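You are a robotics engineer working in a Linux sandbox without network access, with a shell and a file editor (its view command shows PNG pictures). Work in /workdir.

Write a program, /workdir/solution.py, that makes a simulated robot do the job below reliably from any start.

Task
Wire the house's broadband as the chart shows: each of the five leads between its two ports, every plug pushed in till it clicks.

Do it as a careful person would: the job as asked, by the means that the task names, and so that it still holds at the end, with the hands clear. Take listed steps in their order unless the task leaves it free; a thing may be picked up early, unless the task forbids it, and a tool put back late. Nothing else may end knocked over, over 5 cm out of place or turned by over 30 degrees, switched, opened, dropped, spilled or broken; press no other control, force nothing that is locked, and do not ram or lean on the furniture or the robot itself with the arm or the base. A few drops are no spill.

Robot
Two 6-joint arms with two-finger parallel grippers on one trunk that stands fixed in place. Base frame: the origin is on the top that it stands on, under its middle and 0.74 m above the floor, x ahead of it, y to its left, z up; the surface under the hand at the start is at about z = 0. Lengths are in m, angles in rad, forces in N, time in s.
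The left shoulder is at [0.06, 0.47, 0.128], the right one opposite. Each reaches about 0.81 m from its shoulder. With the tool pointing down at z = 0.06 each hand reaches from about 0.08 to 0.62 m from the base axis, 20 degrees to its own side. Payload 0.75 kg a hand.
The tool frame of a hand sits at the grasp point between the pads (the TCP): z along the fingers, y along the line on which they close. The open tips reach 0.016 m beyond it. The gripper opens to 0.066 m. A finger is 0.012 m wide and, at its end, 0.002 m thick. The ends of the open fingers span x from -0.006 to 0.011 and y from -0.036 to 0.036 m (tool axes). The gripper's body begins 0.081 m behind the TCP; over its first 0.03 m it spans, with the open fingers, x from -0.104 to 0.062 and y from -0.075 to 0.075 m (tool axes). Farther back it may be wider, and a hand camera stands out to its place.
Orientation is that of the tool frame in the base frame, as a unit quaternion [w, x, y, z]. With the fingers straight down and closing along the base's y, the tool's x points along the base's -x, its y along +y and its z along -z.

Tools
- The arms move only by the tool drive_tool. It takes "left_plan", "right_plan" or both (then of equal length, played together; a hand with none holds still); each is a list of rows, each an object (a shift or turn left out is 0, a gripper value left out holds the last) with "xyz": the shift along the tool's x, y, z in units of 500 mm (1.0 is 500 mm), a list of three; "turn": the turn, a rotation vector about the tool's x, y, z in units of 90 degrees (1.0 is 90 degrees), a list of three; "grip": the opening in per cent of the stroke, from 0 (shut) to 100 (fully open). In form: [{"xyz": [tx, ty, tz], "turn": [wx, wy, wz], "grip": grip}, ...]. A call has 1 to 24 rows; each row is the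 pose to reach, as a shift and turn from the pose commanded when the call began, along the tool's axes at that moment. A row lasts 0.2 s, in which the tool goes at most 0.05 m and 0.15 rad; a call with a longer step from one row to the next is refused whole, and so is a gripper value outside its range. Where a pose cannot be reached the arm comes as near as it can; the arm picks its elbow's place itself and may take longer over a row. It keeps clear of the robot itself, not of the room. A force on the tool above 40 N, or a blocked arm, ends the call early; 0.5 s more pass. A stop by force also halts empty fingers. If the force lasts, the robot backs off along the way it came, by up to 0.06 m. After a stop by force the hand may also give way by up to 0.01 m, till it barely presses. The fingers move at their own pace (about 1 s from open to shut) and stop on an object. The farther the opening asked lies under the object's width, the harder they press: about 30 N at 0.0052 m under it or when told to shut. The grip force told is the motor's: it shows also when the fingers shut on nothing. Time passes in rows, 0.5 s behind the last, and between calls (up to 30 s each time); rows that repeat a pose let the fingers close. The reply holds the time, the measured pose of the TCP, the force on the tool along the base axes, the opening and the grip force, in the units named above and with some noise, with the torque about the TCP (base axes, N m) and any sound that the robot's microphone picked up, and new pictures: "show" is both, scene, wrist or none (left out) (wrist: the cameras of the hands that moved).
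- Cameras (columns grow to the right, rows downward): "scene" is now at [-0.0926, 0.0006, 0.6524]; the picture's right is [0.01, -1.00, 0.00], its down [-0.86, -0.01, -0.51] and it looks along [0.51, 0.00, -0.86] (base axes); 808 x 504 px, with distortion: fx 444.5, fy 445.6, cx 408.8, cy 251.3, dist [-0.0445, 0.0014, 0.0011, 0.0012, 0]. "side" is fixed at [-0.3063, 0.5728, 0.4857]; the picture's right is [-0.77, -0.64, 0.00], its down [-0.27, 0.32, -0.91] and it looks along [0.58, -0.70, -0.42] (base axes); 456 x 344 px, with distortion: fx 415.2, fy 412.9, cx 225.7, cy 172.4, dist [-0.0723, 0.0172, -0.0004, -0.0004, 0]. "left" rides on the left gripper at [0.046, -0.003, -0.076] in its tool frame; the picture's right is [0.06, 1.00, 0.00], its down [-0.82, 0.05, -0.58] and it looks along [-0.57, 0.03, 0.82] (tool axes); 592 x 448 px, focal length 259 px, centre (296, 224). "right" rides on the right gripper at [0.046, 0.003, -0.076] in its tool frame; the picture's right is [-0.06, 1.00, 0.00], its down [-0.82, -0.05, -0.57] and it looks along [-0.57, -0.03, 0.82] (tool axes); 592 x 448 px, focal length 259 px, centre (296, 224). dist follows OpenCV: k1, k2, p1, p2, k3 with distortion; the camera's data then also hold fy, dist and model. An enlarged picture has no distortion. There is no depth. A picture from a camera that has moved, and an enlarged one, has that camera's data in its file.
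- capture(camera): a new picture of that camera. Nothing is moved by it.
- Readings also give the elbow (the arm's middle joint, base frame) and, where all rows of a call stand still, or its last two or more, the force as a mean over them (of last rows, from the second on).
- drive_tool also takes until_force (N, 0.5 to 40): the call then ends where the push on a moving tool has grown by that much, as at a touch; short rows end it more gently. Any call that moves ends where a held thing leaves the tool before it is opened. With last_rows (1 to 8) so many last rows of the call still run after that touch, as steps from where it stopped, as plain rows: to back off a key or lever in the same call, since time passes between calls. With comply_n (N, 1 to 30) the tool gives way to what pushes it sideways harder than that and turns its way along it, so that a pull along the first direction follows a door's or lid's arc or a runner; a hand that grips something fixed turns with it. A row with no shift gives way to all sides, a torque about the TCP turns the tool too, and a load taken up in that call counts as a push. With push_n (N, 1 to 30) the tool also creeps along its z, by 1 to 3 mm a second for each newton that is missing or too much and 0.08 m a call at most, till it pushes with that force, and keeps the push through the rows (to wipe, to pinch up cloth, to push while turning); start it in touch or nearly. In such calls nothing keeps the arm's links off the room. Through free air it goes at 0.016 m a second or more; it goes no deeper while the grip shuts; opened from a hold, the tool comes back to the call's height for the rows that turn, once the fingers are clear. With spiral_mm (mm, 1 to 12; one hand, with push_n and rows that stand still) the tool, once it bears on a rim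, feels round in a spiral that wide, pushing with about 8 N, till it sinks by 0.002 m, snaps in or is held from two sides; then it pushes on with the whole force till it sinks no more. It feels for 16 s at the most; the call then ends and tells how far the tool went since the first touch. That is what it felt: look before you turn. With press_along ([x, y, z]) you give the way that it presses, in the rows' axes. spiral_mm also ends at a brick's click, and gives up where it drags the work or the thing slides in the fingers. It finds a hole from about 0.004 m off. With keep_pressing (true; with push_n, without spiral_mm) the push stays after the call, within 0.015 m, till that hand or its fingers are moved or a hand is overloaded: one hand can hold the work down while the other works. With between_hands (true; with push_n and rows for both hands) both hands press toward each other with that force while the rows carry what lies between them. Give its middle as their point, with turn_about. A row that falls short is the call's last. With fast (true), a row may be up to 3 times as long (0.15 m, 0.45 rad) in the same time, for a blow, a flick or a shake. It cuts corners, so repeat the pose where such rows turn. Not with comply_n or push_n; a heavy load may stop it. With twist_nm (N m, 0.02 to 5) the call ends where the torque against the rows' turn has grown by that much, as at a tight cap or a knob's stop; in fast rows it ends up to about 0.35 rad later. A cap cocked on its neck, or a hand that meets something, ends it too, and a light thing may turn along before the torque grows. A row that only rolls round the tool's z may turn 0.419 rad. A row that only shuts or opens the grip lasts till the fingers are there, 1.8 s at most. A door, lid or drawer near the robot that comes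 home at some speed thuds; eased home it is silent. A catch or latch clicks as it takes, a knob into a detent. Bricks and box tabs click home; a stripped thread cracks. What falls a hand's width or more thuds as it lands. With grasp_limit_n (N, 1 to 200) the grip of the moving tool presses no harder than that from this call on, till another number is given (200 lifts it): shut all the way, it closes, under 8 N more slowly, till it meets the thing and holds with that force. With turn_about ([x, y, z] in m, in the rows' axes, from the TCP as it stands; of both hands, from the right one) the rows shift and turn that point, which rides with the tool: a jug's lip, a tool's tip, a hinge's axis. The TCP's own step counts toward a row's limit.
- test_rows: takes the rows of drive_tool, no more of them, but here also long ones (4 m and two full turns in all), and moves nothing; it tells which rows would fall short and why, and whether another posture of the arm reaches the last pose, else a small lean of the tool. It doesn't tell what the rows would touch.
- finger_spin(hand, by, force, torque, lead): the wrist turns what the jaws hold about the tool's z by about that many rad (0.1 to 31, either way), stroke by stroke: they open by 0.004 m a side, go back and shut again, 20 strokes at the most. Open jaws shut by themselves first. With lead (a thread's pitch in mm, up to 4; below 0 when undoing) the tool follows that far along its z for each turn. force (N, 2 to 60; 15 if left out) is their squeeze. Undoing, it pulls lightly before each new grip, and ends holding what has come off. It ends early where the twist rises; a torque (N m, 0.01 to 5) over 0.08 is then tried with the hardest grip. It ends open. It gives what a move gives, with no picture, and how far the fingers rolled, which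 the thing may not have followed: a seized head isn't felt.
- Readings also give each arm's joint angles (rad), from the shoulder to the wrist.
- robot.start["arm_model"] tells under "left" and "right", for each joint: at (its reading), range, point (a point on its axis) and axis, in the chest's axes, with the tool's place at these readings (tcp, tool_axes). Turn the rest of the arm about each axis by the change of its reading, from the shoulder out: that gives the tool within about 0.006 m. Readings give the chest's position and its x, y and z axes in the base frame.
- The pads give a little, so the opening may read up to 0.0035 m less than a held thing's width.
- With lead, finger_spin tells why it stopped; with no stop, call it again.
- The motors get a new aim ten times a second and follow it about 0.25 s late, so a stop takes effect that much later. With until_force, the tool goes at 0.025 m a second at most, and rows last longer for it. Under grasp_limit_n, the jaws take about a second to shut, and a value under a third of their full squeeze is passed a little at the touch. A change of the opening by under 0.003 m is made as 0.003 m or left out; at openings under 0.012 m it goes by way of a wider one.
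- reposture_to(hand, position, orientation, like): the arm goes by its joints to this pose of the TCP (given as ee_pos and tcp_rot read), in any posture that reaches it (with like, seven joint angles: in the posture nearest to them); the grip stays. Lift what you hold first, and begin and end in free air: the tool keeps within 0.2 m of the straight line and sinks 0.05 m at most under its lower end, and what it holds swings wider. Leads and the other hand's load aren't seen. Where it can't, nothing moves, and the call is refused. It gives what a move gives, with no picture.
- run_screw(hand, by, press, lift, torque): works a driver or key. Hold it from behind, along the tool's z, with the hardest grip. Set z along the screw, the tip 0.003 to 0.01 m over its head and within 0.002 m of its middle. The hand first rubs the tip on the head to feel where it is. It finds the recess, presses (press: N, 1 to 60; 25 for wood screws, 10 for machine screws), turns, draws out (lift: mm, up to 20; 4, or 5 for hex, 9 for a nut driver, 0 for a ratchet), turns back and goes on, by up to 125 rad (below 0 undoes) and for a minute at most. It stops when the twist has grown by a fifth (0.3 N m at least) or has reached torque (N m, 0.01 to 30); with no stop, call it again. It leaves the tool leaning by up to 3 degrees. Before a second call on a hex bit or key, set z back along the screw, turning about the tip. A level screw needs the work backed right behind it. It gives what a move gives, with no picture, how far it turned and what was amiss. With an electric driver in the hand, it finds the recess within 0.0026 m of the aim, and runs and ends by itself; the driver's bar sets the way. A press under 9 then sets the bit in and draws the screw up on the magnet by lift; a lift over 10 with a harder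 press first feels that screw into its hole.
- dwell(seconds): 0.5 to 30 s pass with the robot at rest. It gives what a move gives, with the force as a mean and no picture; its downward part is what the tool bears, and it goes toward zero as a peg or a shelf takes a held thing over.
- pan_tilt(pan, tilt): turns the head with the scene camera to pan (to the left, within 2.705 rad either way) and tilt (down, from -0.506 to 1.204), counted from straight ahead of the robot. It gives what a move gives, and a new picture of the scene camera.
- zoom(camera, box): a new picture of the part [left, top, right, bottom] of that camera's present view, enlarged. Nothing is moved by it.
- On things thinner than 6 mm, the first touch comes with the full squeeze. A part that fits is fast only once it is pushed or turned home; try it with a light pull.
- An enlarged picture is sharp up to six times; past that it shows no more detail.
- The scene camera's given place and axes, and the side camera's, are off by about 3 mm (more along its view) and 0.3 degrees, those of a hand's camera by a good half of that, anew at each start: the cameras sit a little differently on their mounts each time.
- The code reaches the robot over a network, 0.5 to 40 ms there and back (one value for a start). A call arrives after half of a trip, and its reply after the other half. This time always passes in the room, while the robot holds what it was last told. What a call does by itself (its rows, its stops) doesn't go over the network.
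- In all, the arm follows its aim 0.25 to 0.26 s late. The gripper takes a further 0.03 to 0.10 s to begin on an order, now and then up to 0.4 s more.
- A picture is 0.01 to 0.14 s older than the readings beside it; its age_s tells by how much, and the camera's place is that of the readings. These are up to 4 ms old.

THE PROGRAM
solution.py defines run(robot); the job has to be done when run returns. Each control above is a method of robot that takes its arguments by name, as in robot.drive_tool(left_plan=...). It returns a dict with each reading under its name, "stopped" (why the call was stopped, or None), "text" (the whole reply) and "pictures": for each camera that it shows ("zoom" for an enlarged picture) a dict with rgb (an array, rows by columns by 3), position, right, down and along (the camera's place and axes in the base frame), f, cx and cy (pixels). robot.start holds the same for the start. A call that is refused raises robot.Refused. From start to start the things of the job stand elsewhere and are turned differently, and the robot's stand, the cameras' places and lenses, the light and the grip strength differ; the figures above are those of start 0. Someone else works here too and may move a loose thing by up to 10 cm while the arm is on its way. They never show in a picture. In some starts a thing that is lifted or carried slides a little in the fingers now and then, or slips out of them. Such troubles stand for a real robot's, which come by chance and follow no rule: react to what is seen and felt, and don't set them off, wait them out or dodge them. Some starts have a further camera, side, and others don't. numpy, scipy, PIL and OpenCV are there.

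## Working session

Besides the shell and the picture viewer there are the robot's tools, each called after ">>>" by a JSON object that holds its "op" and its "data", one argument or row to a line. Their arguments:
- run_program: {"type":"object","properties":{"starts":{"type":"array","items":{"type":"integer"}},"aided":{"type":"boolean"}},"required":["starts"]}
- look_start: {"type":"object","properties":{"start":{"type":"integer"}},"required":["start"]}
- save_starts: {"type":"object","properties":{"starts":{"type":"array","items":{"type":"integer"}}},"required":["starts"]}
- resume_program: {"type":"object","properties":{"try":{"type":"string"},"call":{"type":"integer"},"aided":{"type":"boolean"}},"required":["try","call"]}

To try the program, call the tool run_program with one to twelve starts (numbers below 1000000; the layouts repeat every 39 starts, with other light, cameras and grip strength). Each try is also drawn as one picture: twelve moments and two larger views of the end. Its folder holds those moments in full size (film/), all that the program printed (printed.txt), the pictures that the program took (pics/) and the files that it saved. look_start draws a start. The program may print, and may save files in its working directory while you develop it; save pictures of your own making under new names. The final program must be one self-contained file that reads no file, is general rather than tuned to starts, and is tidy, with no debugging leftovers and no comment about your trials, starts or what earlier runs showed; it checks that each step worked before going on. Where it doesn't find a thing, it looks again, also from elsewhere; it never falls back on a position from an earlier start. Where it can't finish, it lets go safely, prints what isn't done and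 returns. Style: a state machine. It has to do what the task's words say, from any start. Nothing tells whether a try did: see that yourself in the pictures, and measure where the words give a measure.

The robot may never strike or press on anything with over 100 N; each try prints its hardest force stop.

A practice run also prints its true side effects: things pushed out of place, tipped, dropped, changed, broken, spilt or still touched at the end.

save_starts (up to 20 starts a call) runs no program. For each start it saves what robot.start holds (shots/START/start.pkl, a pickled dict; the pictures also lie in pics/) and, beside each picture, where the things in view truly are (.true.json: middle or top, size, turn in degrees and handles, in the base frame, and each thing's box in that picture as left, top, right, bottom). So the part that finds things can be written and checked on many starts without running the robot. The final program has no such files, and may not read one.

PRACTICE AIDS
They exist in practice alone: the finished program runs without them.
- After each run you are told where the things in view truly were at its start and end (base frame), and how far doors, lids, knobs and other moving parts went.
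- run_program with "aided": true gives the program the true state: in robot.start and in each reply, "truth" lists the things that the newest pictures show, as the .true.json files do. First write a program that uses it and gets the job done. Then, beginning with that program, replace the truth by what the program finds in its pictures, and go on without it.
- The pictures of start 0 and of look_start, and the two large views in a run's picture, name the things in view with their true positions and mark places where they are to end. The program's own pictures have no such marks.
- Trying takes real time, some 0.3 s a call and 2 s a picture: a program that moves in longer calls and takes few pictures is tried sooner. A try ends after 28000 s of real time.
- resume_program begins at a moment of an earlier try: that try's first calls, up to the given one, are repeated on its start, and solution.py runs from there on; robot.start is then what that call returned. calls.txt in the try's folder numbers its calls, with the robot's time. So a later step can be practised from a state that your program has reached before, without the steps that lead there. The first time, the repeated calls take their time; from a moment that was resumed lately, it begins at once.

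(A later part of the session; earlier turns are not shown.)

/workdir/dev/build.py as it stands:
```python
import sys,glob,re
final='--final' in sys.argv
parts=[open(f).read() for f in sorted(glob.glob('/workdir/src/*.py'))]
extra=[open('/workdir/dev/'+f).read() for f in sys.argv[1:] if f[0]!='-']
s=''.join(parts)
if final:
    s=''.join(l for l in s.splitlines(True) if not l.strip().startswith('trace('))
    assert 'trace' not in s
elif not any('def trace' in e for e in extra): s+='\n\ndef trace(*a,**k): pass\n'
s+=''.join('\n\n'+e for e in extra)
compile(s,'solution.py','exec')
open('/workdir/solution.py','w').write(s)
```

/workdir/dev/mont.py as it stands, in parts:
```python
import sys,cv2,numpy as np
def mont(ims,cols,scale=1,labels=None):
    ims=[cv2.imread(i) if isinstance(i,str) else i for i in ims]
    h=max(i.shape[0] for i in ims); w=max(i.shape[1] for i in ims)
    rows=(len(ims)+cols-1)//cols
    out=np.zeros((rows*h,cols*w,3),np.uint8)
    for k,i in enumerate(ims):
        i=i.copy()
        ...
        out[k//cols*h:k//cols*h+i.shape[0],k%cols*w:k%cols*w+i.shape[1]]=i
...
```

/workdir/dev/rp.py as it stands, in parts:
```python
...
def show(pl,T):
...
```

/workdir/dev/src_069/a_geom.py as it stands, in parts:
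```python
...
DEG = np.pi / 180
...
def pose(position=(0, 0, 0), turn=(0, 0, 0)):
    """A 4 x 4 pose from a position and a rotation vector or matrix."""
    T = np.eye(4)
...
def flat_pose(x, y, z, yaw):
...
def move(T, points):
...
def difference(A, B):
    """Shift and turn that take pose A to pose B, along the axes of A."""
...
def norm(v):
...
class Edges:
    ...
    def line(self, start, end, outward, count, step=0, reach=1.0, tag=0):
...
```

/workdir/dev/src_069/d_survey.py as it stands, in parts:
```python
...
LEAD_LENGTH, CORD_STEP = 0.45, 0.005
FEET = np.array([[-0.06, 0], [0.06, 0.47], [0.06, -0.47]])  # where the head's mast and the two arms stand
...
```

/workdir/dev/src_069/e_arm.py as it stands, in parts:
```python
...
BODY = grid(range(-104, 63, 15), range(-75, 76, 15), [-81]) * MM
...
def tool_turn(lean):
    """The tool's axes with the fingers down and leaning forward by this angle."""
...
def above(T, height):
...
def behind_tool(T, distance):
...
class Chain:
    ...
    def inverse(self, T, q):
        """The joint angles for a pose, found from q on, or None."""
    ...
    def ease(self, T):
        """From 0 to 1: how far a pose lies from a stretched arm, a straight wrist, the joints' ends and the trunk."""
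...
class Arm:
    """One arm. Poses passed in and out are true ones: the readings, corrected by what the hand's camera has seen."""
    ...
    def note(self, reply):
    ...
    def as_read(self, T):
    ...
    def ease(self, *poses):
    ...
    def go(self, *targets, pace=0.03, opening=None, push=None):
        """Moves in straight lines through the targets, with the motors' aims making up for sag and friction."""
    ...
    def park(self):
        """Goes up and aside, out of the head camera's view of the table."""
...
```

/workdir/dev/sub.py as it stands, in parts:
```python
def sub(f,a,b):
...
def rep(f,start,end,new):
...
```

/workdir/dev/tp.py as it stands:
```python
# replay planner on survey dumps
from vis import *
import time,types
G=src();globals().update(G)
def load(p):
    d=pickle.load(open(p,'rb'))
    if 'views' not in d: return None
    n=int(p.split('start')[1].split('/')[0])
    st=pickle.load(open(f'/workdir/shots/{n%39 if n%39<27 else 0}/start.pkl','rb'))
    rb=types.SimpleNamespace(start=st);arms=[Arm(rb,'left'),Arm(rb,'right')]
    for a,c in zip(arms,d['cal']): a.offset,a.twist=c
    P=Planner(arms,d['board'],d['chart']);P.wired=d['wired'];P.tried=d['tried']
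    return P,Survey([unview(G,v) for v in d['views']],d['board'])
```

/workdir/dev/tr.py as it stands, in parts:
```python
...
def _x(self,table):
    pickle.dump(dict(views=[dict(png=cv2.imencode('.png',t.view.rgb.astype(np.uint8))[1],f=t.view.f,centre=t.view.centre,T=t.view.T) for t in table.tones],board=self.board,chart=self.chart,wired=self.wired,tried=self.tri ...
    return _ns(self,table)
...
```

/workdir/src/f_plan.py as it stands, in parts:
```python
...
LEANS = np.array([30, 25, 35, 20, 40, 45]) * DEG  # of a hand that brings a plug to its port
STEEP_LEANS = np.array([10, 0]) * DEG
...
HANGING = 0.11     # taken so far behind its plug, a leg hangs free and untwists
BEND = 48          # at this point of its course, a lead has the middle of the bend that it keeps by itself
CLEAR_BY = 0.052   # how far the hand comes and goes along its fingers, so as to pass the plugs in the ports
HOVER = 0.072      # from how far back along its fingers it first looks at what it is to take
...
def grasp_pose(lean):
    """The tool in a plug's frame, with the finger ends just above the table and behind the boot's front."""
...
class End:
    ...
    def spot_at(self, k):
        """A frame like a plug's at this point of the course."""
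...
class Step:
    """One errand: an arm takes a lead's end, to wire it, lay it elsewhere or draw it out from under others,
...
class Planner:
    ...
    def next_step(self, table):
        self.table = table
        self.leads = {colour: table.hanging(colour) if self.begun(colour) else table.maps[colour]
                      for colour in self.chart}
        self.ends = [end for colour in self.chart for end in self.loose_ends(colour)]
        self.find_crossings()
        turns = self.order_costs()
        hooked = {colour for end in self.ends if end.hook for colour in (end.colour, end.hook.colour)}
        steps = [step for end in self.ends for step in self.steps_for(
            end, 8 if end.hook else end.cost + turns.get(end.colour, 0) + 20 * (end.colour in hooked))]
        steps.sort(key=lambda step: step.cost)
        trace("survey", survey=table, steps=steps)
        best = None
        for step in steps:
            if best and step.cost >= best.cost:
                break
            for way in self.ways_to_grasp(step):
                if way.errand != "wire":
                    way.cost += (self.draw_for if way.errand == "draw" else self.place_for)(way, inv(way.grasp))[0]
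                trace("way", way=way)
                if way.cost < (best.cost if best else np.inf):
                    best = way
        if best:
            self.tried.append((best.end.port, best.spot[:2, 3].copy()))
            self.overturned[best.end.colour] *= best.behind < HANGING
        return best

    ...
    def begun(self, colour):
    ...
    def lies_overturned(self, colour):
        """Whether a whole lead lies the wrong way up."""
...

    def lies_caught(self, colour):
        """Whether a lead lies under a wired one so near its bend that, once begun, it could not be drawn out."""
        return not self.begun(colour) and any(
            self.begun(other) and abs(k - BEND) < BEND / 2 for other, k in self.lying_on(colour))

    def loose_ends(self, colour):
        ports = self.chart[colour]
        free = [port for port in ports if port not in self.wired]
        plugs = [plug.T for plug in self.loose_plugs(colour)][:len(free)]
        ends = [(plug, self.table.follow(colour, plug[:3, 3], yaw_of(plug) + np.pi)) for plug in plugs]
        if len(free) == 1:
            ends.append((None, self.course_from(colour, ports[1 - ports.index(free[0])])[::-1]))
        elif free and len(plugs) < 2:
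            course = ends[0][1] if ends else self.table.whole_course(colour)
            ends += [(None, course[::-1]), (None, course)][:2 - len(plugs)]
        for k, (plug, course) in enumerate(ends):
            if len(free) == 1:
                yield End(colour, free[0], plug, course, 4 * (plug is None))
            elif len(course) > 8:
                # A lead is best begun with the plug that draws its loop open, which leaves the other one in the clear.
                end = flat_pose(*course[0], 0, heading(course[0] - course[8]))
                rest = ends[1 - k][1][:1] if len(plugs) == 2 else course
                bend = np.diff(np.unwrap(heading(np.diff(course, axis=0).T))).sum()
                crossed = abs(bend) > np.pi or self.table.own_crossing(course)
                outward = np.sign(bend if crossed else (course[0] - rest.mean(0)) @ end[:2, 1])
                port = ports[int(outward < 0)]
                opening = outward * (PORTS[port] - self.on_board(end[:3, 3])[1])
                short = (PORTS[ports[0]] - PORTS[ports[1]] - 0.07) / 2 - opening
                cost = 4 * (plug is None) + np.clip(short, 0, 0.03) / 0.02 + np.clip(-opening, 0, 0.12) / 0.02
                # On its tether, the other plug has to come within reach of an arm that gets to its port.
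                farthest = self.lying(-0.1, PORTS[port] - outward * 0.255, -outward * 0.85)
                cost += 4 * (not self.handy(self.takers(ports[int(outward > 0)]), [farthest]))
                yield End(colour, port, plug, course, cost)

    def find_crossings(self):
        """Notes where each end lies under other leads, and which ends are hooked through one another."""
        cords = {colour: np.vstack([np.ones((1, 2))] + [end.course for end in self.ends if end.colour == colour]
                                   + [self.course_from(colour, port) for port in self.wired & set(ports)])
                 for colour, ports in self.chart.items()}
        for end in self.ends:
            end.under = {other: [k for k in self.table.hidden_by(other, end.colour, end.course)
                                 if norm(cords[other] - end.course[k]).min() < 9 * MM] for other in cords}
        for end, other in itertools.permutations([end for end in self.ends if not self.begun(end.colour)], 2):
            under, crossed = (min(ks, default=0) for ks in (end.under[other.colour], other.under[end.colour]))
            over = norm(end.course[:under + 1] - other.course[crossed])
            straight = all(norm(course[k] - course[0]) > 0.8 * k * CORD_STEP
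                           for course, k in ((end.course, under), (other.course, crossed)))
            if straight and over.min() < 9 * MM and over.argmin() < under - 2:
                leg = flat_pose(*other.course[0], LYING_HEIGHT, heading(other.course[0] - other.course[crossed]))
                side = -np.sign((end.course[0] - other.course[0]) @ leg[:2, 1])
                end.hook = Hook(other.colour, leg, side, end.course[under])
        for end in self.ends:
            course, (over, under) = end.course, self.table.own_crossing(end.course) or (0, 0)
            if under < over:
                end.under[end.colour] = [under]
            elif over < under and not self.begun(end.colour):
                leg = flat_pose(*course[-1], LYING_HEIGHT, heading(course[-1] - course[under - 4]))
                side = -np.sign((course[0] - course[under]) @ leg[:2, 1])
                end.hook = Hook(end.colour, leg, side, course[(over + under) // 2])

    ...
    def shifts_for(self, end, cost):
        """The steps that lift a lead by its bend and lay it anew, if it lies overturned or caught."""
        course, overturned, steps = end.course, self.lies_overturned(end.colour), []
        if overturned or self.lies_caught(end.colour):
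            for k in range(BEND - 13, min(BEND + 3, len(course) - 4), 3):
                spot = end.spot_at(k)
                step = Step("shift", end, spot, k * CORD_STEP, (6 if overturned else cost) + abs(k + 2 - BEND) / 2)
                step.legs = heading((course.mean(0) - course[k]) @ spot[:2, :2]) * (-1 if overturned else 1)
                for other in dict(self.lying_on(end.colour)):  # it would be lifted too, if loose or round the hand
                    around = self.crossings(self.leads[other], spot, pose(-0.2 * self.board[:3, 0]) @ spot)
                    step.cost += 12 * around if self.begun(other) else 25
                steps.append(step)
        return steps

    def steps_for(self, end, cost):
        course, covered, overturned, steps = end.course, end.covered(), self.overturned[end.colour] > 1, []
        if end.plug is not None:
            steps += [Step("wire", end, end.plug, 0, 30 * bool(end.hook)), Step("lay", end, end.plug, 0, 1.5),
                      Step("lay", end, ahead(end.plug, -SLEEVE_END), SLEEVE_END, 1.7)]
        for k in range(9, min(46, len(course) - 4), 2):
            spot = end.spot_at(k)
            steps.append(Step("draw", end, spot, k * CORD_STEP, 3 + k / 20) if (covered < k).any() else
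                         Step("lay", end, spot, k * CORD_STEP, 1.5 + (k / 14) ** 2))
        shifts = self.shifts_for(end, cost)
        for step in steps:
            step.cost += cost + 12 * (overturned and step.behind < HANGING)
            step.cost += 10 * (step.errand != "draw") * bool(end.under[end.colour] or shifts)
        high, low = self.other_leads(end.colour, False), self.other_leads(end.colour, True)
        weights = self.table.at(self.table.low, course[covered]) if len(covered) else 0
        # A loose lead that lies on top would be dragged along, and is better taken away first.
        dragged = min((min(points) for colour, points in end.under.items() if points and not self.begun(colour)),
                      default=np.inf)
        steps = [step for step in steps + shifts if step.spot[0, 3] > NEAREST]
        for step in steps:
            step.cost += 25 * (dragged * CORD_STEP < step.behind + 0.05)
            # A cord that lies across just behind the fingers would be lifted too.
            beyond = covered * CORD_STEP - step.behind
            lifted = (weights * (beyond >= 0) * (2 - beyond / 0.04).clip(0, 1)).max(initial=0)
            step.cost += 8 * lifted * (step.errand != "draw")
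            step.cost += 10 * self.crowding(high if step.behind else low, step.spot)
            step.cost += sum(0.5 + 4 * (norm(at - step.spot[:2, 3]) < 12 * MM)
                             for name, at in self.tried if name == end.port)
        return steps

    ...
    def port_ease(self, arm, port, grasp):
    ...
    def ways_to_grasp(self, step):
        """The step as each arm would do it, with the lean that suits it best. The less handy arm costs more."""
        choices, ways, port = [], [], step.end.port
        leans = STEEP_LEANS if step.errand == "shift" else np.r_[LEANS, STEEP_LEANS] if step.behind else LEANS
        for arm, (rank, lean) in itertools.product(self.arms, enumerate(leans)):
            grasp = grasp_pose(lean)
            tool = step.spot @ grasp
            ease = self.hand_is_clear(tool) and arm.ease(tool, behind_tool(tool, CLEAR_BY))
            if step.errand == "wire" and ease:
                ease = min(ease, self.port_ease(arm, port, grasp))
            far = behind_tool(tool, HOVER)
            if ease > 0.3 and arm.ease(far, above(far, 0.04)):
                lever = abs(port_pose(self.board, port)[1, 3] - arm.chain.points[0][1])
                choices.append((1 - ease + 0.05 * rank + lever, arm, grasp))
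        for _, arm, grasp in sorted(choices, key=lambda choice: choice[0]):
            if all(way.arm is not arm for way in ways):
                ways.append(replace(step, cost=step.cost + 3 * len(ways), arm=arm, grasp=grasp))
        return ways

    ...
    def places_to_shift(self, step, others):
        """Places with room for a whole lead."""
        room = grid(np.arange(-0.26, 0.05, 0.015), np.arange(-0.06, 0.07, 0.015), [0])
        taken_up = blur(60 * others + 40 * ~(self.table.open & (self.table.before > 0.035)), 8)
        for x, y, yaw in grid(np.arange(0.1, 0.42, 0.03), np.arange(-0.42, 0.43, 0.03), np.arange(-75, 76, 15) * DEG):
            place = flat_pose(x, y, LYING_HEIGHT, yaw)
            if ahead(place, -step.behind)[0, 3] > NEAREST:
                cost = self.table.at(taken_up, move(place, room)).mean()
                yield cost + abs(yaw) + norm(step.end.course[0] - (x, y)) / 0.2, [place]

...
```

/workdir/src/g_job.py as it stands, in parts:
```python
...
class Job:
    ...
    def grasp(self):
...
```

View /workdir/dev/v/m.png

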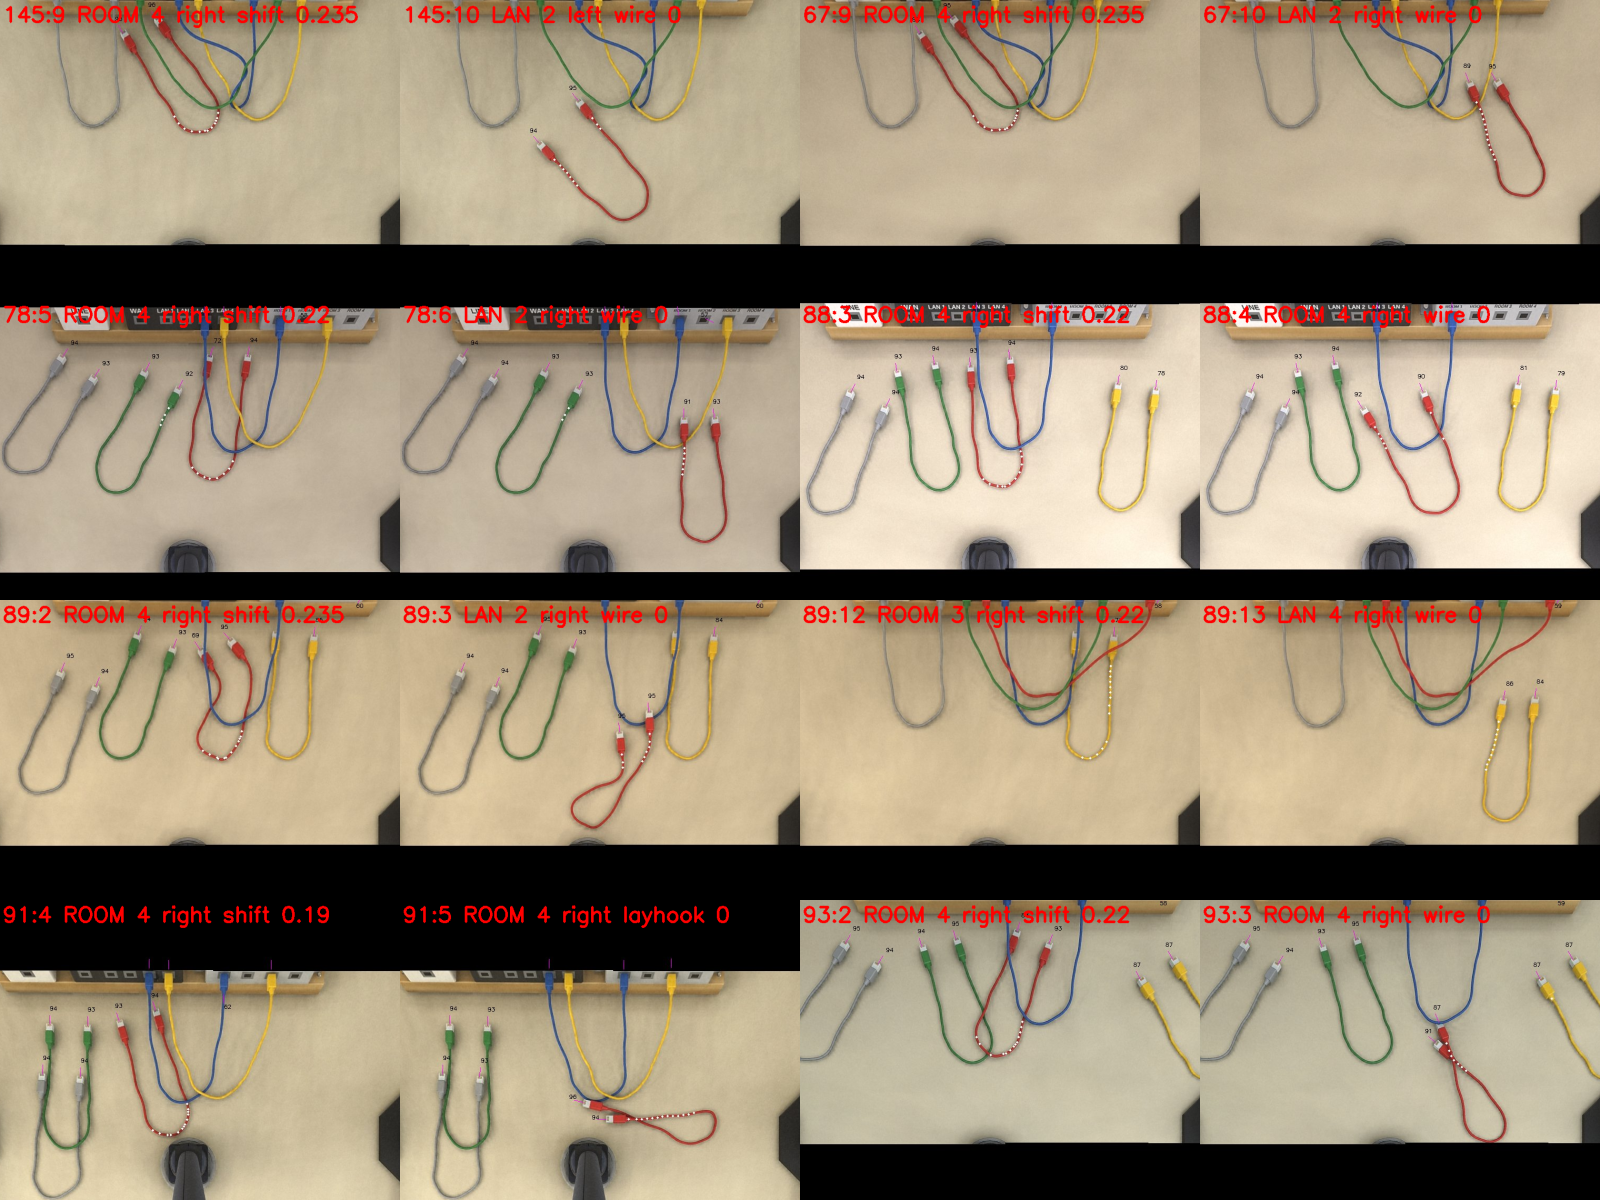

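```bash
cd /workdir/dev && grep ' step ' ../runs/070_start91/log.txt | awk '{print NR-1, $0}' | grep -v ' red ' | tr '\n' ';'; python3 sum.py 065 all | grep start52; python3 top.py 070_start91 36,37,38,46,47,48,49,50 -0.06 0.36 -0.05 0.42
```

```text
0 26.4 step blue LAN 3 left wire 0 ;1 73.3 step blue ROOM 1 right wire 0 ;2 125.5 step yellow LAN 4 right wire 0 ;3 181.1 step yellow ROOM 3 right wire 0 ;36 1446.5 step green ROOM 2 left wire 0 ;37 1496.0 step green LAN 1 left wire 0 ;46 1857.6 step grey LINE left lay 0.125 ;47 1897.3 step grey WAN left layhook 0 ;48 1941.7 step grey LINE left wire 0 ;49 1987.4 step grey LINE left wire 0 ;start52 10 of 14 | 27:blu>L3l=tiiippP 78:blu>R1r=tiiippP 127:yel>L4r=tiiipP 173:yel>R3r=ttiiiippP 228:red>R4r=tiiiipP 280:red>L2l=!hover:lead 301:red>L2l*draw45= 332:red>L2l*draw45= 365:red>L2l*lay30= 406:red>L2l=tiiipP 451:gre>R2l=tiiiipP 499:gre>L1l=tiiippP 548:gre>LINEl=tiiipP 590:gre>WANl=tiiiippP
61 surveys
```

View /workdir/dev/v/m.png

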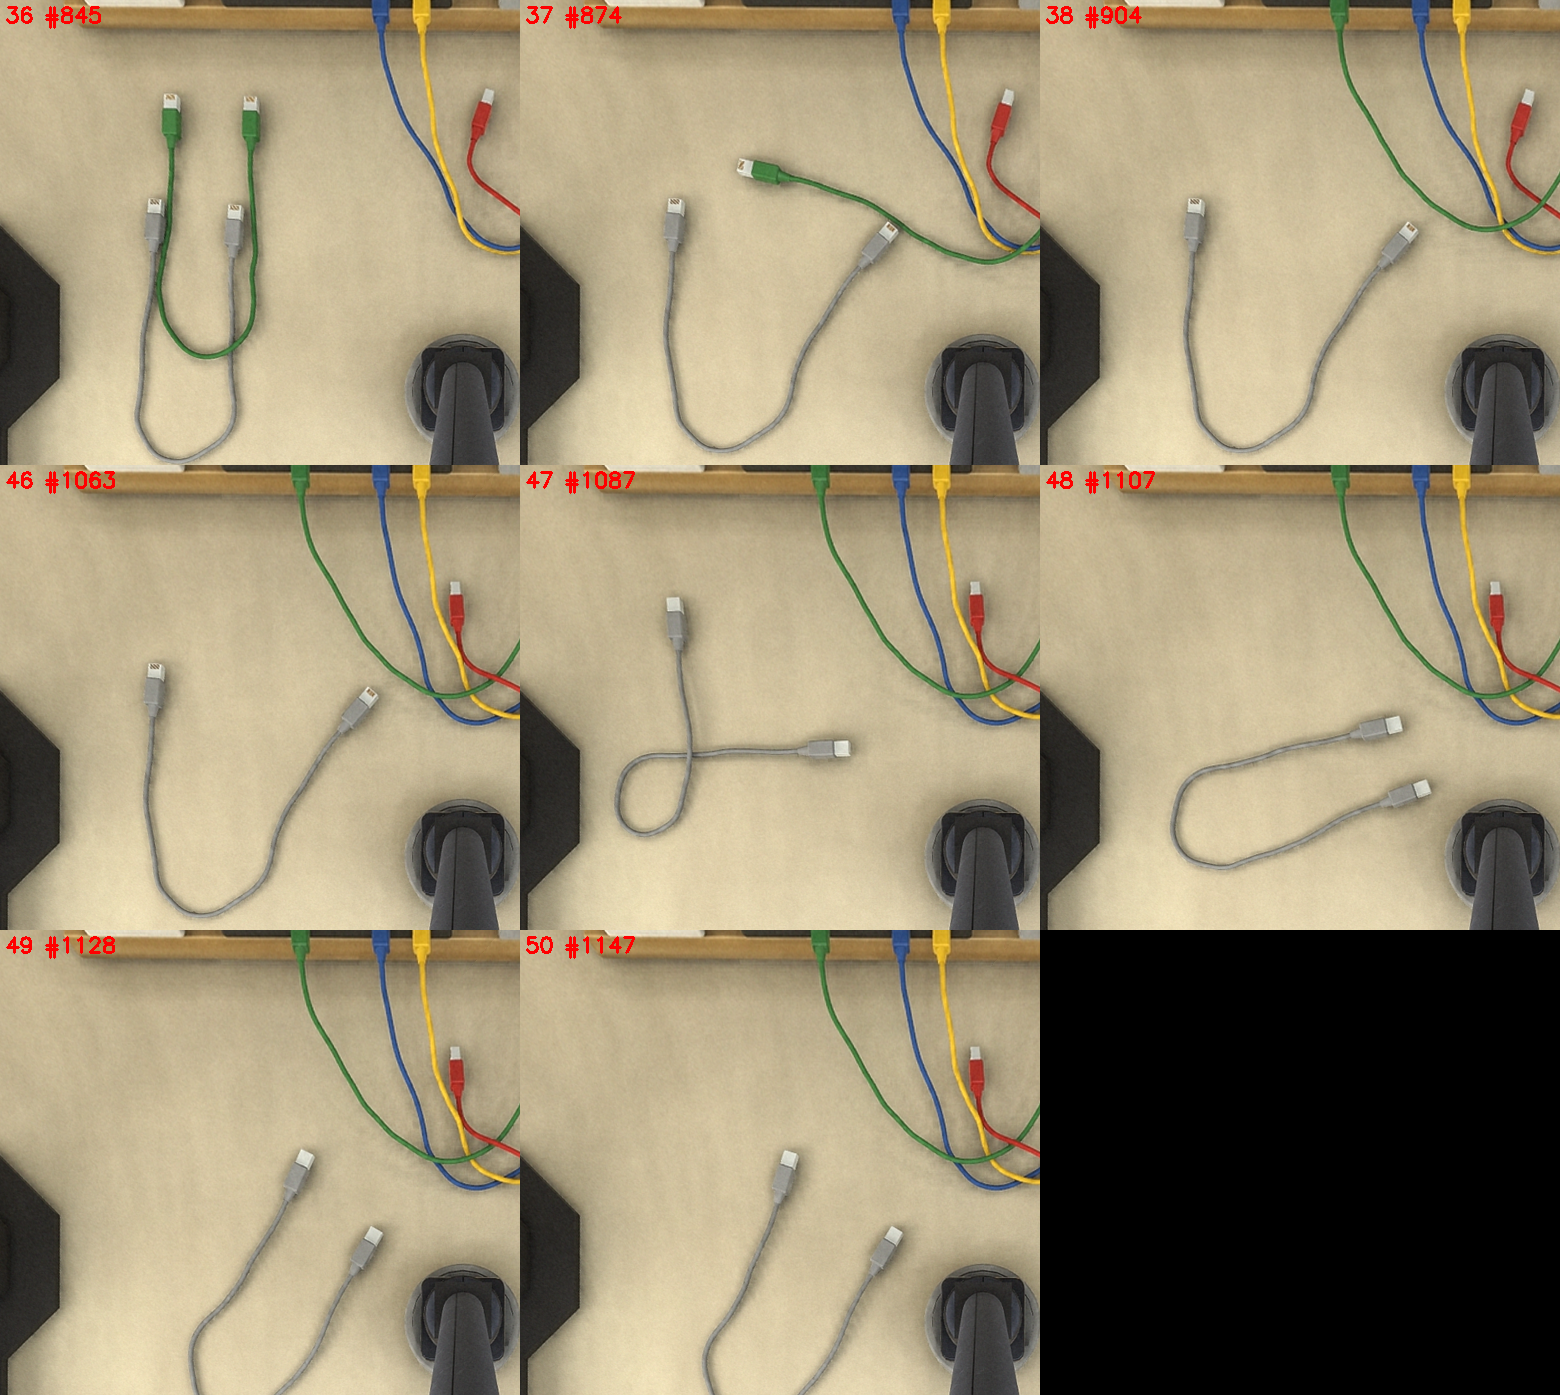

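```bash
cd /workdir/dev && grep -B1 '1857.6 step' ../runs/070_start91/log.txt | cut -c1-400; cat > rq.py <<'E'
# replay planner from pkl dump by survey index: rq.py RUN_startS idx,...
from rp import *
import re
def dump(run,k):
    S=[m[1] for l in open(f'/workdir/runs/{run}/log.txt') for m in [re.search(r' survey .*(s\d+)$',l.strip('\n'))] if m]
    return load(f'/workdir/runs/{run}/{S[k]}.pkl')
if __name__=='__main__':
    np.set_printoptions(precision=3)
    for k in eval('['+sys.argv[2]+']'):
        print(k,end=' ');pl,T=dump(sys.argv[1],k);show(pl,T)
        if len(sys.argv)>3: print([(p.T[:2,3],round(p.score,2),p.overturned) for p in T.plugs[sys.argv[3]]],[(e.port,e.plug is not None,len(e.course),round(e.cost,1)) for e in pl.ends if e.colour==sys.argv[3]])
E
python3 rq.py 070_start91 46,47,48,49 grey
```

```text
   1857.6 survey grey>LINE wire0 22.4 | grey>LINE lay0 23.9 | grey>LINE lay30 24.1 | grey>LINE lay45 24.3 | grey>LINE lay55 24.5 | grey>LINE lay65 24.8 | grey>LINE lay75 25.1 | grey>LINE lay85 25.4 | grey>LINE lay95 25.8 | grey>LINE lay105 26.2 | red>LAN 2 lay175 26.2 | grey>LINE lay115 26.6 s248
1857.6 step grey LINE left lay 0.125 
46 wired 7
   red>LAN 2 wire0 22.5
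  => red LAN 2 wire 0 left from [0.24  0.008] 3 
[(array([0.146, 0.091]), 0.95, np.False_), (array([0.166, 0.279]), 0.94, np.False_)] [('WAN', True, 91, np.float64(10.2)), ('LINE', True, 91, np.float64(0.4))]
47 wired 7
  end grey LINE plug 91 cost 0.0 {'grey': [26, 26]} 
   grey>WAN lay0 21.1 | grey>WAN lay30 22.3 | grey>WAN lay45 22.9 | grey>WAN lay55 inf | grey>WAN lay65 inf | grey>WAN lay75 inf | grey>WAN lay85 inf
  => grey WAN lay 0 left from [0.225 0.28 ] 6 to [0.06 0.08] -86 cost 1.6
[(array([0.225, 0.28 ]), 0.97, np.True_), (array([0.104, 0.135]), 0.97, np.True_)] [('WAN', True, 91, np.float64(4.0)), ('LINE', True, 91, np.float64(0.0))]
48 wired 7
   red>LAN 2 wire0 22.5
  => red LAN 2 wire 0 left from [0.24  0.008] 3 
[(array([0.123, 0.106]), 0.97, np.True_), (array([0.065, 0.081]), 0.97, np.True_)] [('LINE', True, 91, np.float64(0.0)), ('WAN', True, 91, np.float64(10.8))]
49 wired 7
   red>LAN 2 wire0 22.5
  => red LAN 2 wire 0 left from [0.24  0.008] 3 
[(array([0.078, 0.086]), 0.99, np.True_), (array([0.147, 0.147]), 0.98, np.True_)] [('WAN', True, 91, np.float64(10.5)), ('LINE', True, 91, np.float64(0.0))]
```

```bash
cd /workdir/dev && sed -i 's/tried=self.tried,cal=/tried=self.tried,overturned=self.overturned,cal=/' tr.py && sed -i "s/P.tried=d\['tried'\]/P.tried=d['tried'];P.overturned=d.get('overturned',P.overturned)/" tp.py && cat > x3.py <<'E'
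from rq import *
np.set_printoptions(precision=3,suppress=True)
pl,T=dump('070_start91',46)
pl.wired|={'LAN 2'}
box=[]
G['trace']=lambda tag,*a,**k:box.append(k['way']) if tag=='way' else None
s=pl.next_step(T)
for t in box: print(t.end.port,t.errand,round(t.behind,3),t.arm.side,round(t.cost,1),round(np.arcsin(t.grasp[0,2])/DEG))
e=[e for e in pl.ends if e.port=='LINE'][0];arm=pl.arms[0];print(arm.chain.limits.T,arm.chain.points[1])
for lean in np.r_[0,10,20,25,30,35,45]*DEG:
    g=grasp_pose(lean);t=e.plug@g
    print(round(lean/DEG),[round(arm.ease(x),2) for x in (t,behind_tool(t,CLEAR_BY),behind_tool(t,HOVER),above(behind_tool(t,HOVER),.04))],round(pl.port_ease(arm,'LINE',g),2),arm.chain.inverse(arm.as_read(behind_tool(t,HOVER)),arm.chain.at))
E
python3 x3.py
```

```text
LINE lay 0.125 left 28.5 45
LINE lay 0.135 left 29.4 45
[[-3.054 -1.815  0.035 -3.054 -1.833 -3.054]
 [ 3.054  1.222  3.107  3.054  2.199  3.054]] [0.06  0.47  0.128]
0 [0.46, 0.46, 0.46, 0.46] 1.0 [ 1.094 -0.357  2.418 -0.01   1.088  0.977]
10 [0.29, 0.21, 0.18, 0.18] 1.0 [ 1.312 -0.437  2.491 -0.197  1.043  1.288]
20 [0.17, 0.09, 0.07, 0.07] 1.0 [ 1.564 -0.457  2.55  -0.406  1.057  1.648]
25 [0.14, 0.07, 0.08, 0.08] 1.0 [ 1.692 -0.44   2.573 -0.502  1.085  1.829]
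30 [0.11, 0.08, 0.08, 0.08] 1.0 [ 1.814 -0.404  2.591 -0.584  1.122  2.   ]
35 [0.1, 0.08, 0.08, 0.08] 1.0 [ 1.927 -0.35   2.603 -0.65   1.164  2.158]
45 [0.08, 0.09, 0.1, 0.1] 1.0 [ 2.114 -0.198  2.612 -0.738  1.246  2.432]
```

```bash
cd /workdir/dev && grep -l test_rows *.py; grep -h 'out of reach' ../runs/0[3-7]*/log.txt | cut -c1-260 | sed 's/^ *[0-9.]* //' | sed 's/[0-9.]\+/N/g' | sort | uniq -c | sort -rn | head; grep -l 'out of reach' ../runs/0[3-7]*/log.txt
```

```text
     37 text right hand out of reach, approached as far as the arm can: row N (row N: the arm would meet the robot's body; short by N m and N rad) 
      2 text right hand out of reach, approached as far as the arm can: row N (row N: the arm is stretched; short by N m and N rad) 
      1 text right hand out of reach, approached as far as the arm can: row N (row N: the arm can't take that pose from this posture; short by N m and N rad) 
      1 text left hand out of reach, approached as far as the arm can: row N (row N: the arm can't take that pose from this posture; short by N m and N rad) 
../runs/035_start4/log.txt
../runs/046_start15/log.txt
../runs/051_start22/log.txt
../runs/052_start22/log.txt
../runs/056_start61/log.txt
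../runs/058_start61/log.txt
../runs/062_start61/log.txt
../runs/069_start145/log.txt
```

```bash
cd /workdir/dev && cat > probe.py <<'E'
import pickle
def run(robot):
    rng=np.random.default_rng(1);out=[]
    for side in ('left','right'):
        arm=Arm(robot,side);arm.park()
    for side in ('left','right'):
        arm=Arm(robot,side);arm.note(robot.dwell(seconds=0.5));arm.go(pose((0.27,arm.sign*0.22,0.15),tool_turn(0.3)));c=arm.chain;n=0
        while n<450:
            x,y,z,yaw,lean=rng.uniform(-.05,.28),arm.sign*rng.uniform(-.1,.45),rng.choice([.02,.09,.26],p=[.45,.4,.15]),rng.uniform(-100,100)*DEG,rng.uniform(0,45)*DEG
            T=flat_pose(x,y,z,yaw)@pose(turn=tool_turn(lean));q=c.inverse(T,c.at)
            if q is None: continue
            w,s=move(T,c.wrist),c.points[1]
            r=[norm(w[:2]-FEET[0]),norm((w-s)[:2]),norm((move(T,BODY)-s)[:,:2]).min(),norm(move(T,BODY)[:,:2]-FEET[0]).min()]
            m=min(r[0]-.15,r[1]-.135,r[2]-.1)
            if not -.07<m<.04: continue
            st=difference(arm.aim,T);n+=1
            try: t=robot.test_rows(**{side+'_plan':[{'xyz':(st[:3]/.5).tolist(),'turn':(st[3:]/(np.pi/2)).tolist()}]})['text']
            except robot.Refused as e: t='REF '+str(e)
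            out.append((side,x,y,z,yaw,lean,r,q,t,T))
        arm.park()
    pickle.dump(out,open('probe.pkl','wb'));print(len(out))
E
python3 build.py probe.py
```

```text
(no output)
```

>>> {"op": "run_program", "data": {
  "starts": [91]
}}

```text
start 91: the program ran to its end; ended at 37 s after 912 calls; force stops 0; side effects: none; picture: runs/071_start91/film.png
truly, at the start (base frame, m): grey lead middle [0.028, 0.252, 0.003]; grey plug middle [0.154, 0.279, 0.006], turned -94.0 degrees; grey plug middle [0.15, 0.208, 0.006], turned -94.0 degrees; blue lead middle [0.133, -0.114, 0.003]; blue plug middle [0.253, -0.065, 0.006], turned -84.0 degrees; blue plug middle [0.261, -0.137, 0.006], turned -84.0 degrees; green lead middle [0.124, 0.231, 0.004]; green plug middle [0.249, 0.265, 0.006], turned -91.0 degrees; green plug middle [0.247, 0.193, 0.006], turned -91.0 degrees; yellow lead middle [0.144, -0.233, 0.003]; yellow plug middle [0.261, -0.178, 0.006], turned -81.0 degrees; yellow plug middle [0.272, -0.249, 0.006], turned -81.0 degrees; red lead middle [0.149, 0.054, 0.003]; red plug middle [0.257, 0.125, 0.006], turned -73.0 degrees; red plug middle [0.278, 0.056, 0.006], turned -73.0 degrees; wiring chart middle [0.538, 0.065, 0.173], turned -91.0 degrees
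truly, at the end (base frame, m): grey lead middle [0.028, 0.252, 0.003]; grey plug middle [0.154, 0.279, 0.006], turned -94.0 degrees; grey plug middle [0.15, 0.208, 0.006], turned -94.0 degrees; blue lead middle [0.133, -0.114, 0.003]; blue plug middle [0.253, -0.065, 0.006], turned -84.0 degrees; blue plug middle [0.261, -0.137, 0.006], turned -84.0 degrees; green lead middle [0.124, 0.231, 0.004]; green plug middle [0.249, 0.265, 0.006], turned -91.0 degrees; green plug middle [0.247, 0.193, 0.006], turned -91.0 degrees; yellow lead middle [0.144, -0.233, 0.003]; yellow plug middle [0.261, -0.178, 0.006], turned -81.0 degrees; yellow plug middle [0.272, -0.249, 0.006], turned -81.0 degrees; red lead middle [0.149, 0.054, 0.003]; red plug middle [0.257, 0.125, 0.006], turned -73.0 degrees; red plug middle [0.278, 0.056, 0.006], turned -73.0 degrees
900
```

```bash
cd /workdir/dev && cat > x5.py <<'E'
import pickle,re,collections,numpy as np
D=pickle.load(open('../runs/071_start91/probe.pkl','rb'))
C=collections.Counter(re.sub(r'-?\d+\.?\d*','N',d[8])[:200] for d in D)
for k,v in C.most_common(12): print(v,repr(k))
import matplotlib;matplotlib.use('Agg');import matplotlib.pyplot as P
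E
python3 x5.py
```

```text
654 'every row is in reach'
65 "right hand would fall short: row N (row N: the arm would meet the robot's body; short by N m and N rad; no clear posture reaches the last pose from here; it does with the tool turned by [N, N, N] rad "
62 "left hand would fall short: row N (row N: the arm would meet the robot's body; short by N m and N rad; no clear posture reaches the last pose from here)"
59 "left hand would fall short: row N (row N: the arm would meet the robot's body; short by N m and N rad; no clear posture reaches the last pose from here; it does with the tool turned by [N, N, N] rad a"
48 "right hand would fall short: row N (row N: the arm would meet the robot's body; short by N m and N rad; no clear posture reaches the last pose from here)"
5 "right hand would fall short: row N (row N: the arm would meet the robot's body; short by N m and N rad; another posture of the arm reaches the last pose)"
4 "left hand would fall short: row N (row N: the arm would meet the robot's body; short by N m and N rad; another posture of the arm reaches the last pose)"
2 "left hand would fall short: row N (row N: the arm can't take that pose from this posture; short by N m and N rad; another posture of the arm reaches the last pose)"
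1 "right hand would fall short: row N (row N: the arm can't take that pose from this posture; short by N m and N rad; another posture of the arm reaches the last pose)"Traceback (most recent call last):
  File "/workdir/dev/x5.py", line 5, in <module>
    import matplotlib;matplotlib.use('Agg');import matplotlib.pyplot as P
    ^^^^^^^^^^^^^^^^^
ModuleNotFoundError: No module named 'matplotlib'
```

```bash
cd /workdir/dev && cat > x5.py <<'E'
import pickle,re,collections,numpy as np,cv2
D=pickle.load(open('../runs/071_start91/probe.pkl','rb'))
R=np.array([d[6] for d in D]);bad=np.array(['no clear' in d[8] for d in D]);Z=np.array([d[3] for d in D]);Q=np.array([d[7] for d in D])
def sc(x,y,m,lab,rng):
    im=np.full((420,500,3),255,np.uint8);P=lambda a,b:(int((a-rng[0])/(rng[1]-rng[0])*500),int(420-(b-rng[2])/(rng[3]-rng[2])*420))
    for g in np.arange(0,.4,.02):
        cv2.line(im,P(g,0),P(g,1),(220,)*3);cv2.line(im,P(0,g),P(1,g),(220,)*3);cv2.putText(im,'%d'%round(g*100),(P(g,0)[0],415),0,.4,0);cv2.putText(im,'%d'%round(g*100),(0,P(0,g)[1]),0,.4,0)
    for a,b,c in zip(x[m],y[m],bad[m]): cv2.circle(im,P(a,b),3,(0,0,255) if c else (0,160,0),-1)
    cv2.putText(im,lab,(30,15),0,.5,0);return im
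sh=np.minimum(R[:,1]-.135,R[:,2]-.1)<R[:,0]-.15
cv2.imwrite('v/m.png',np.vstack([np.hstack([sc(R[:,1],R[:,2],sh&(Z==z),f'x wrist-shoulder, y body-shoulder z={z}',(.05,.28,.02,.2)) for z in (.02,.09,.26)]),np.hstack([sc(R[:,0],R[:,3],~sh&(Z==z),f'x wrist-mast, y body-mast z={z}',(.06,.2,0,.18)) for z in (.02,.09,.26)])]))
E
python3 x5.py
```

```text
(no output)
```

View /workdir/dev/v/m.png

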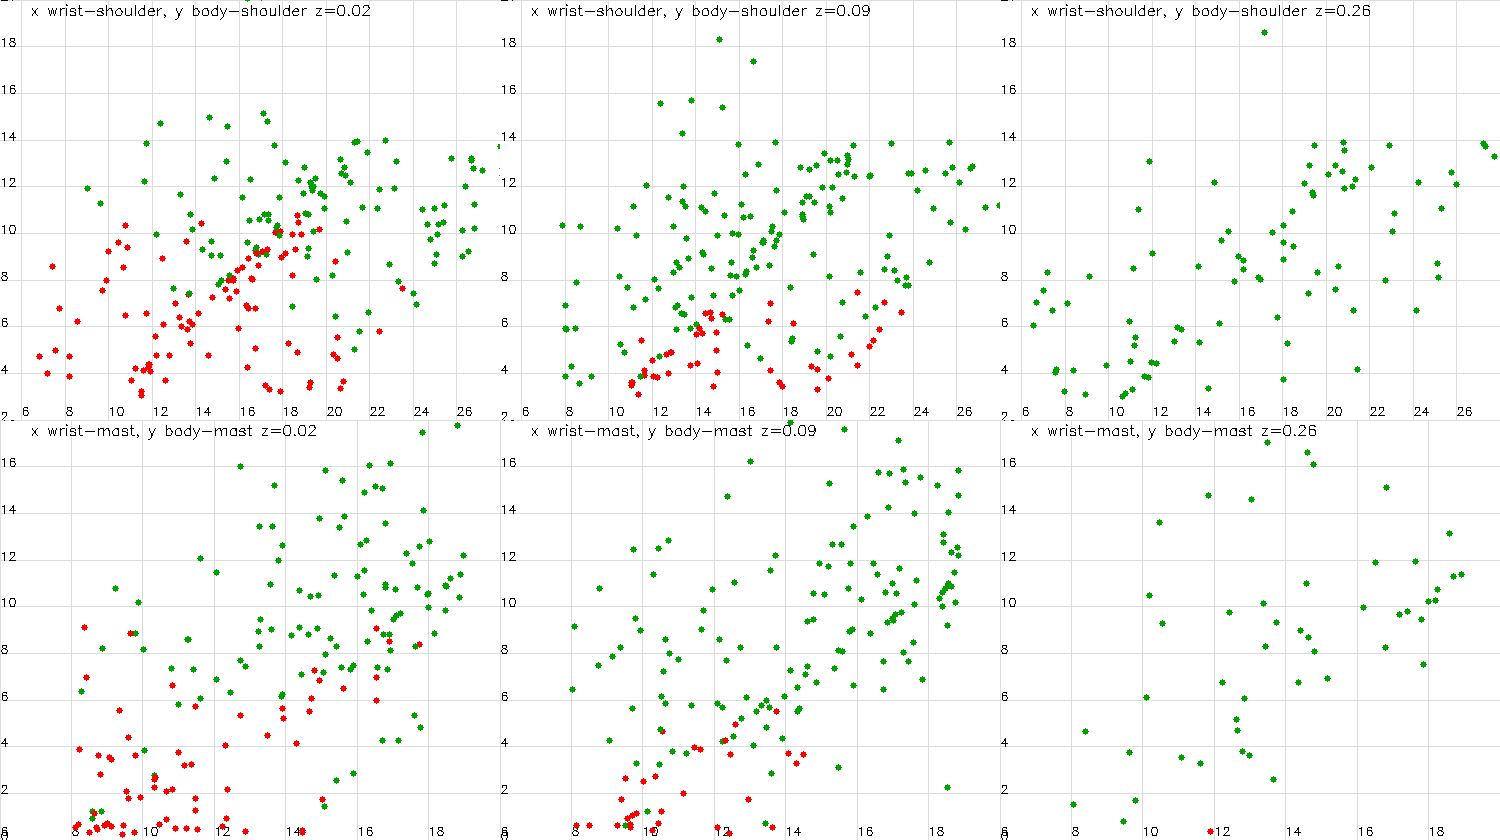

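```bash
cd /workdir/dev && python3 - <<'E'
import glob,re,collections
W=collections.defaultdict(list)
for f in glob.glob('/workdir/runs/06[4-9]_*/log.txt')+glob.glob('/workdir/runs/070_*/log.txt'):
    for l in open(f):
        m=re.match(r'([\d.]+) step (\w+) (.*) (left|right) (\w+) ?(\S*)',l)
        if m: e=m[5];b=float(m[6])
        m=re.search(r' width (\S+)',l)
        if m and b>0.035: W['shift' if e[:4] in('shif','turn') else 'cord'].append(round(float(m[1])*1000,1))
for k,v in W.items(): print(k,sorted(collections.Counter(v).items()))
E
cat > x4.py <<'E'
from sub import *
rep('p','    def lies_caught(self, colour):','    def loose_ends','''    def caught_at(self, end):
        """The points at which a lead lies under a wired one so near its bend that, once begun, it stays there."""
        return [k for other, points in end.under.items() for k in points
                if self.begun(other) and not self.begun(end.colour) and abs(k - BEND) < BEND / 2]

''')
sub('p','''        if overturned or self.lies_caught(end.colour):
            for k in range(BEND - 13, min(BEND + 3, len(course) - 4), 3):
                spot = end.spot_at(k)
                step = Step("shift", end, spot, k * CORD_STEP, (6 if overturned else cost) + abs(k + 2 - BEND) / 2)
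''','''        if overturned or self.caught_at(end):
            for k in range(BEND - (13 if overturned else 4), min(BEND + 3, len(course) - 4), 3):
                spot = end.spot_at(k)
                step = Step("shift", end, spot, k * CORD_STEP, (6 if overturned else cost) + abs(k + 2 - BEND) / 2)
''')
sub('p','''        shifts = self.shifts_for(end, cost)
        for step in steps:
            step.cost += cost + 12 * (overturned and step.behind < HANGING)
            step.cost += 10 * (step.errand != "draw") * bool(end.under[end.colour] or shifts)
''','''        for step in steps:
            caught = [k for k in self.caught_at(end) if step.errand == "lay" or k > BEND - 4]
            step.cost += cost + 12 * (overturned and step.behind < HANGING)
            if step.errand != "draw" and (caught or end.under[end.colour] or self.lies_overturned(end.colour)):
                step.cost += 10
''')
sub('p','steps + shifts if','steps + self.shifts_for(end, cost) if')
sub('p','1.5 + (k / 14) ** 2))','1.5 + (k / (14 if self.begun(end.colour) else 10)) ** 2))')
sub('p','''        leans = STEEP_LEANS if step.errand == "shift" else np.r_[LEANS, STEEP_LEANS] if step.behind else LEANS
''','''        leans = {"wire": LEANS, "shift": STEEP_LEANS}.get(step.errand, np.r_[LEANS, STEEP_LEANS])
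''')
sub('p','''        for end, other in itertools.permutations([end for end in self.ends if not self.begun(end.colour)], 2):''','''        loose = [end for end in self.ends if not self.begun(end.colour)]
        for end, other in itertools.permutations(loose, 2):''')
sub('p','''        for end in self.ends:
            course, (over, under)''','''        for end in loose:
            course, (over, under)''')
sub('p','elif over < under and not self.begun(end.colour):','elif over < under:')
sub('p','yield cost + abs(yaw) + norm(','yield cost + 3 * yaw ** 2 + norm(')
E
python3 x4.py; python3 rq.py 070_start91 4,6,7;python3 rq.py 070_start67 9; python3 rq.py 070_start89 2,12; python3 rq.py 070_start78 5; python3 x3.py | head -4
```

```text
cord [(0.0, 12), (2.0, 1), (2.2, 1), (2.4, 1), (2.5, 9), (2.6, 5), (2.7, 18), (2.8, 7), (2.9, 10), (3.0, 18), (3.1, 17), (3.2, 7), (3.3, 1), (3.4, 7), (3.5, 1), (3.7, 1), (3.8, 1), (4.7, 1), (4.9, 1), (5.8, 1)]
shift [(0.0, 3), (2.7, 3), (2.9, 1), (3.0, 2), (3.1, 1), (3.2, 2), (3.4, 1), (3.6, 2)]
4 wired 4
  end grey LINE plug 91 cost 0.4 {'green': [74, 75]} 
  end grey WAN plug 91 cost 4.0 {'green': [22, 23]} 
  end red ROOM 4 plug 91 cost 0.0 {'blue': [33, 34]} 
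  end red LAN 2 plug 91 cost 2.7 {'blue': [64, 64]} 
   red>ROOM 4 wire0 23.5
  => red ROOM 4 wire 0 right from [0.287 0.059] 18 
6 wired 4
  end grey LINE plug 91 cost 0.4 {'green': [74, 75]} 
  end grey WAN plug 91 cost 4.0 {'green': [22, 23]} 
   red>ROOM 4 wire0 24.8 | red>ROOM 4 lay30 25.3 | red>ROOM 4 lay30 25.5 | red>ROOM 4 lay30 29.7
  => red ROOM 4 wire 0 right from [0.12  0.002] 78 
7 wired 5
  end grey LINE plug 91 cost 0.4 {'green': [74, 75]} 
  end grey WAN plug 91 cost 4.0 {'green': [22, 23]} 
   red>LAN 2 wire0 0.0
  => red LAN 2 wire 0 right from [ 0.115 -0.068] 108 
9 wired 8
  end red LAN 2 plug 91 cost 4.8 {'green': [59, 60]} 
  end red ROOM 4 plug 91 cost 4.0 {'green': [39, 39]} 
   red>ROOM 4 shift235 28.5 | red>ROOM 4 shift220 28.8 | red>ROOM 4 shift250 30.5 | red>ROOM 4 shift235 30.8 | red>ROOM 4 shift220 31.3 | red>ROOM 4 shift250 32.3
  => red ROOM 4 shift 0.23500000000000001 right from [ 0.272 -0.043] -52 to [ 0.165 -0.27 ] -90 cost 2.0
2 wired 2
  end red ROOM 4 plug 91 cost 0.0 {'blue': [30, 75]} 
  end red LAN 2 plug 91 cost 1.5 {'blue': [0, 67]} 
   red>ROOM 4 wire0 22.0
  => red ROOM 4 wire 0 right from [ 0.423 -0.086] 39 
12 wired 8
  end yellow ROOM 3 plug 72 cost 1.5 {'red': [2, 2]} 
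  end yellow LAN 4 - 72 cost 4.0 {'red': [68, 68]} 
   yell>ROOM 3 wire0 26.6 | yell>LAN 4 shift235 27.0
  => yellow ROOM 3 wire 0 right from [ 0.428 -0.236] -6 
5 wired 4
  end red ROOM 4 plug 91 cost 0.0 {'blue': [34, 34], 'yellow': [19, 20]} 
  end red LAN 2 plug 91 cost 1.5 {'blue': [7, 65], 'yellow': [78, 79]} 
   red>ROOM 4 wire0 22.5
  => red ROOM 4 wire 0 right from [ 0.39 -0.11] -9 
LINE lay 0 left 24.2 0
[[-3.054 -1.815  0.035 -3.054 -1.833 -3.054]
 [ 3.054  1.222  3.107  3.054  2.199  3.054]] [0.06  0.47  0.128]
0 [0.46, 0.46, 0.46, 0.46] 1.0 [ 1.094 -0.357  2.418 -0.01   1.088  0.977]
```

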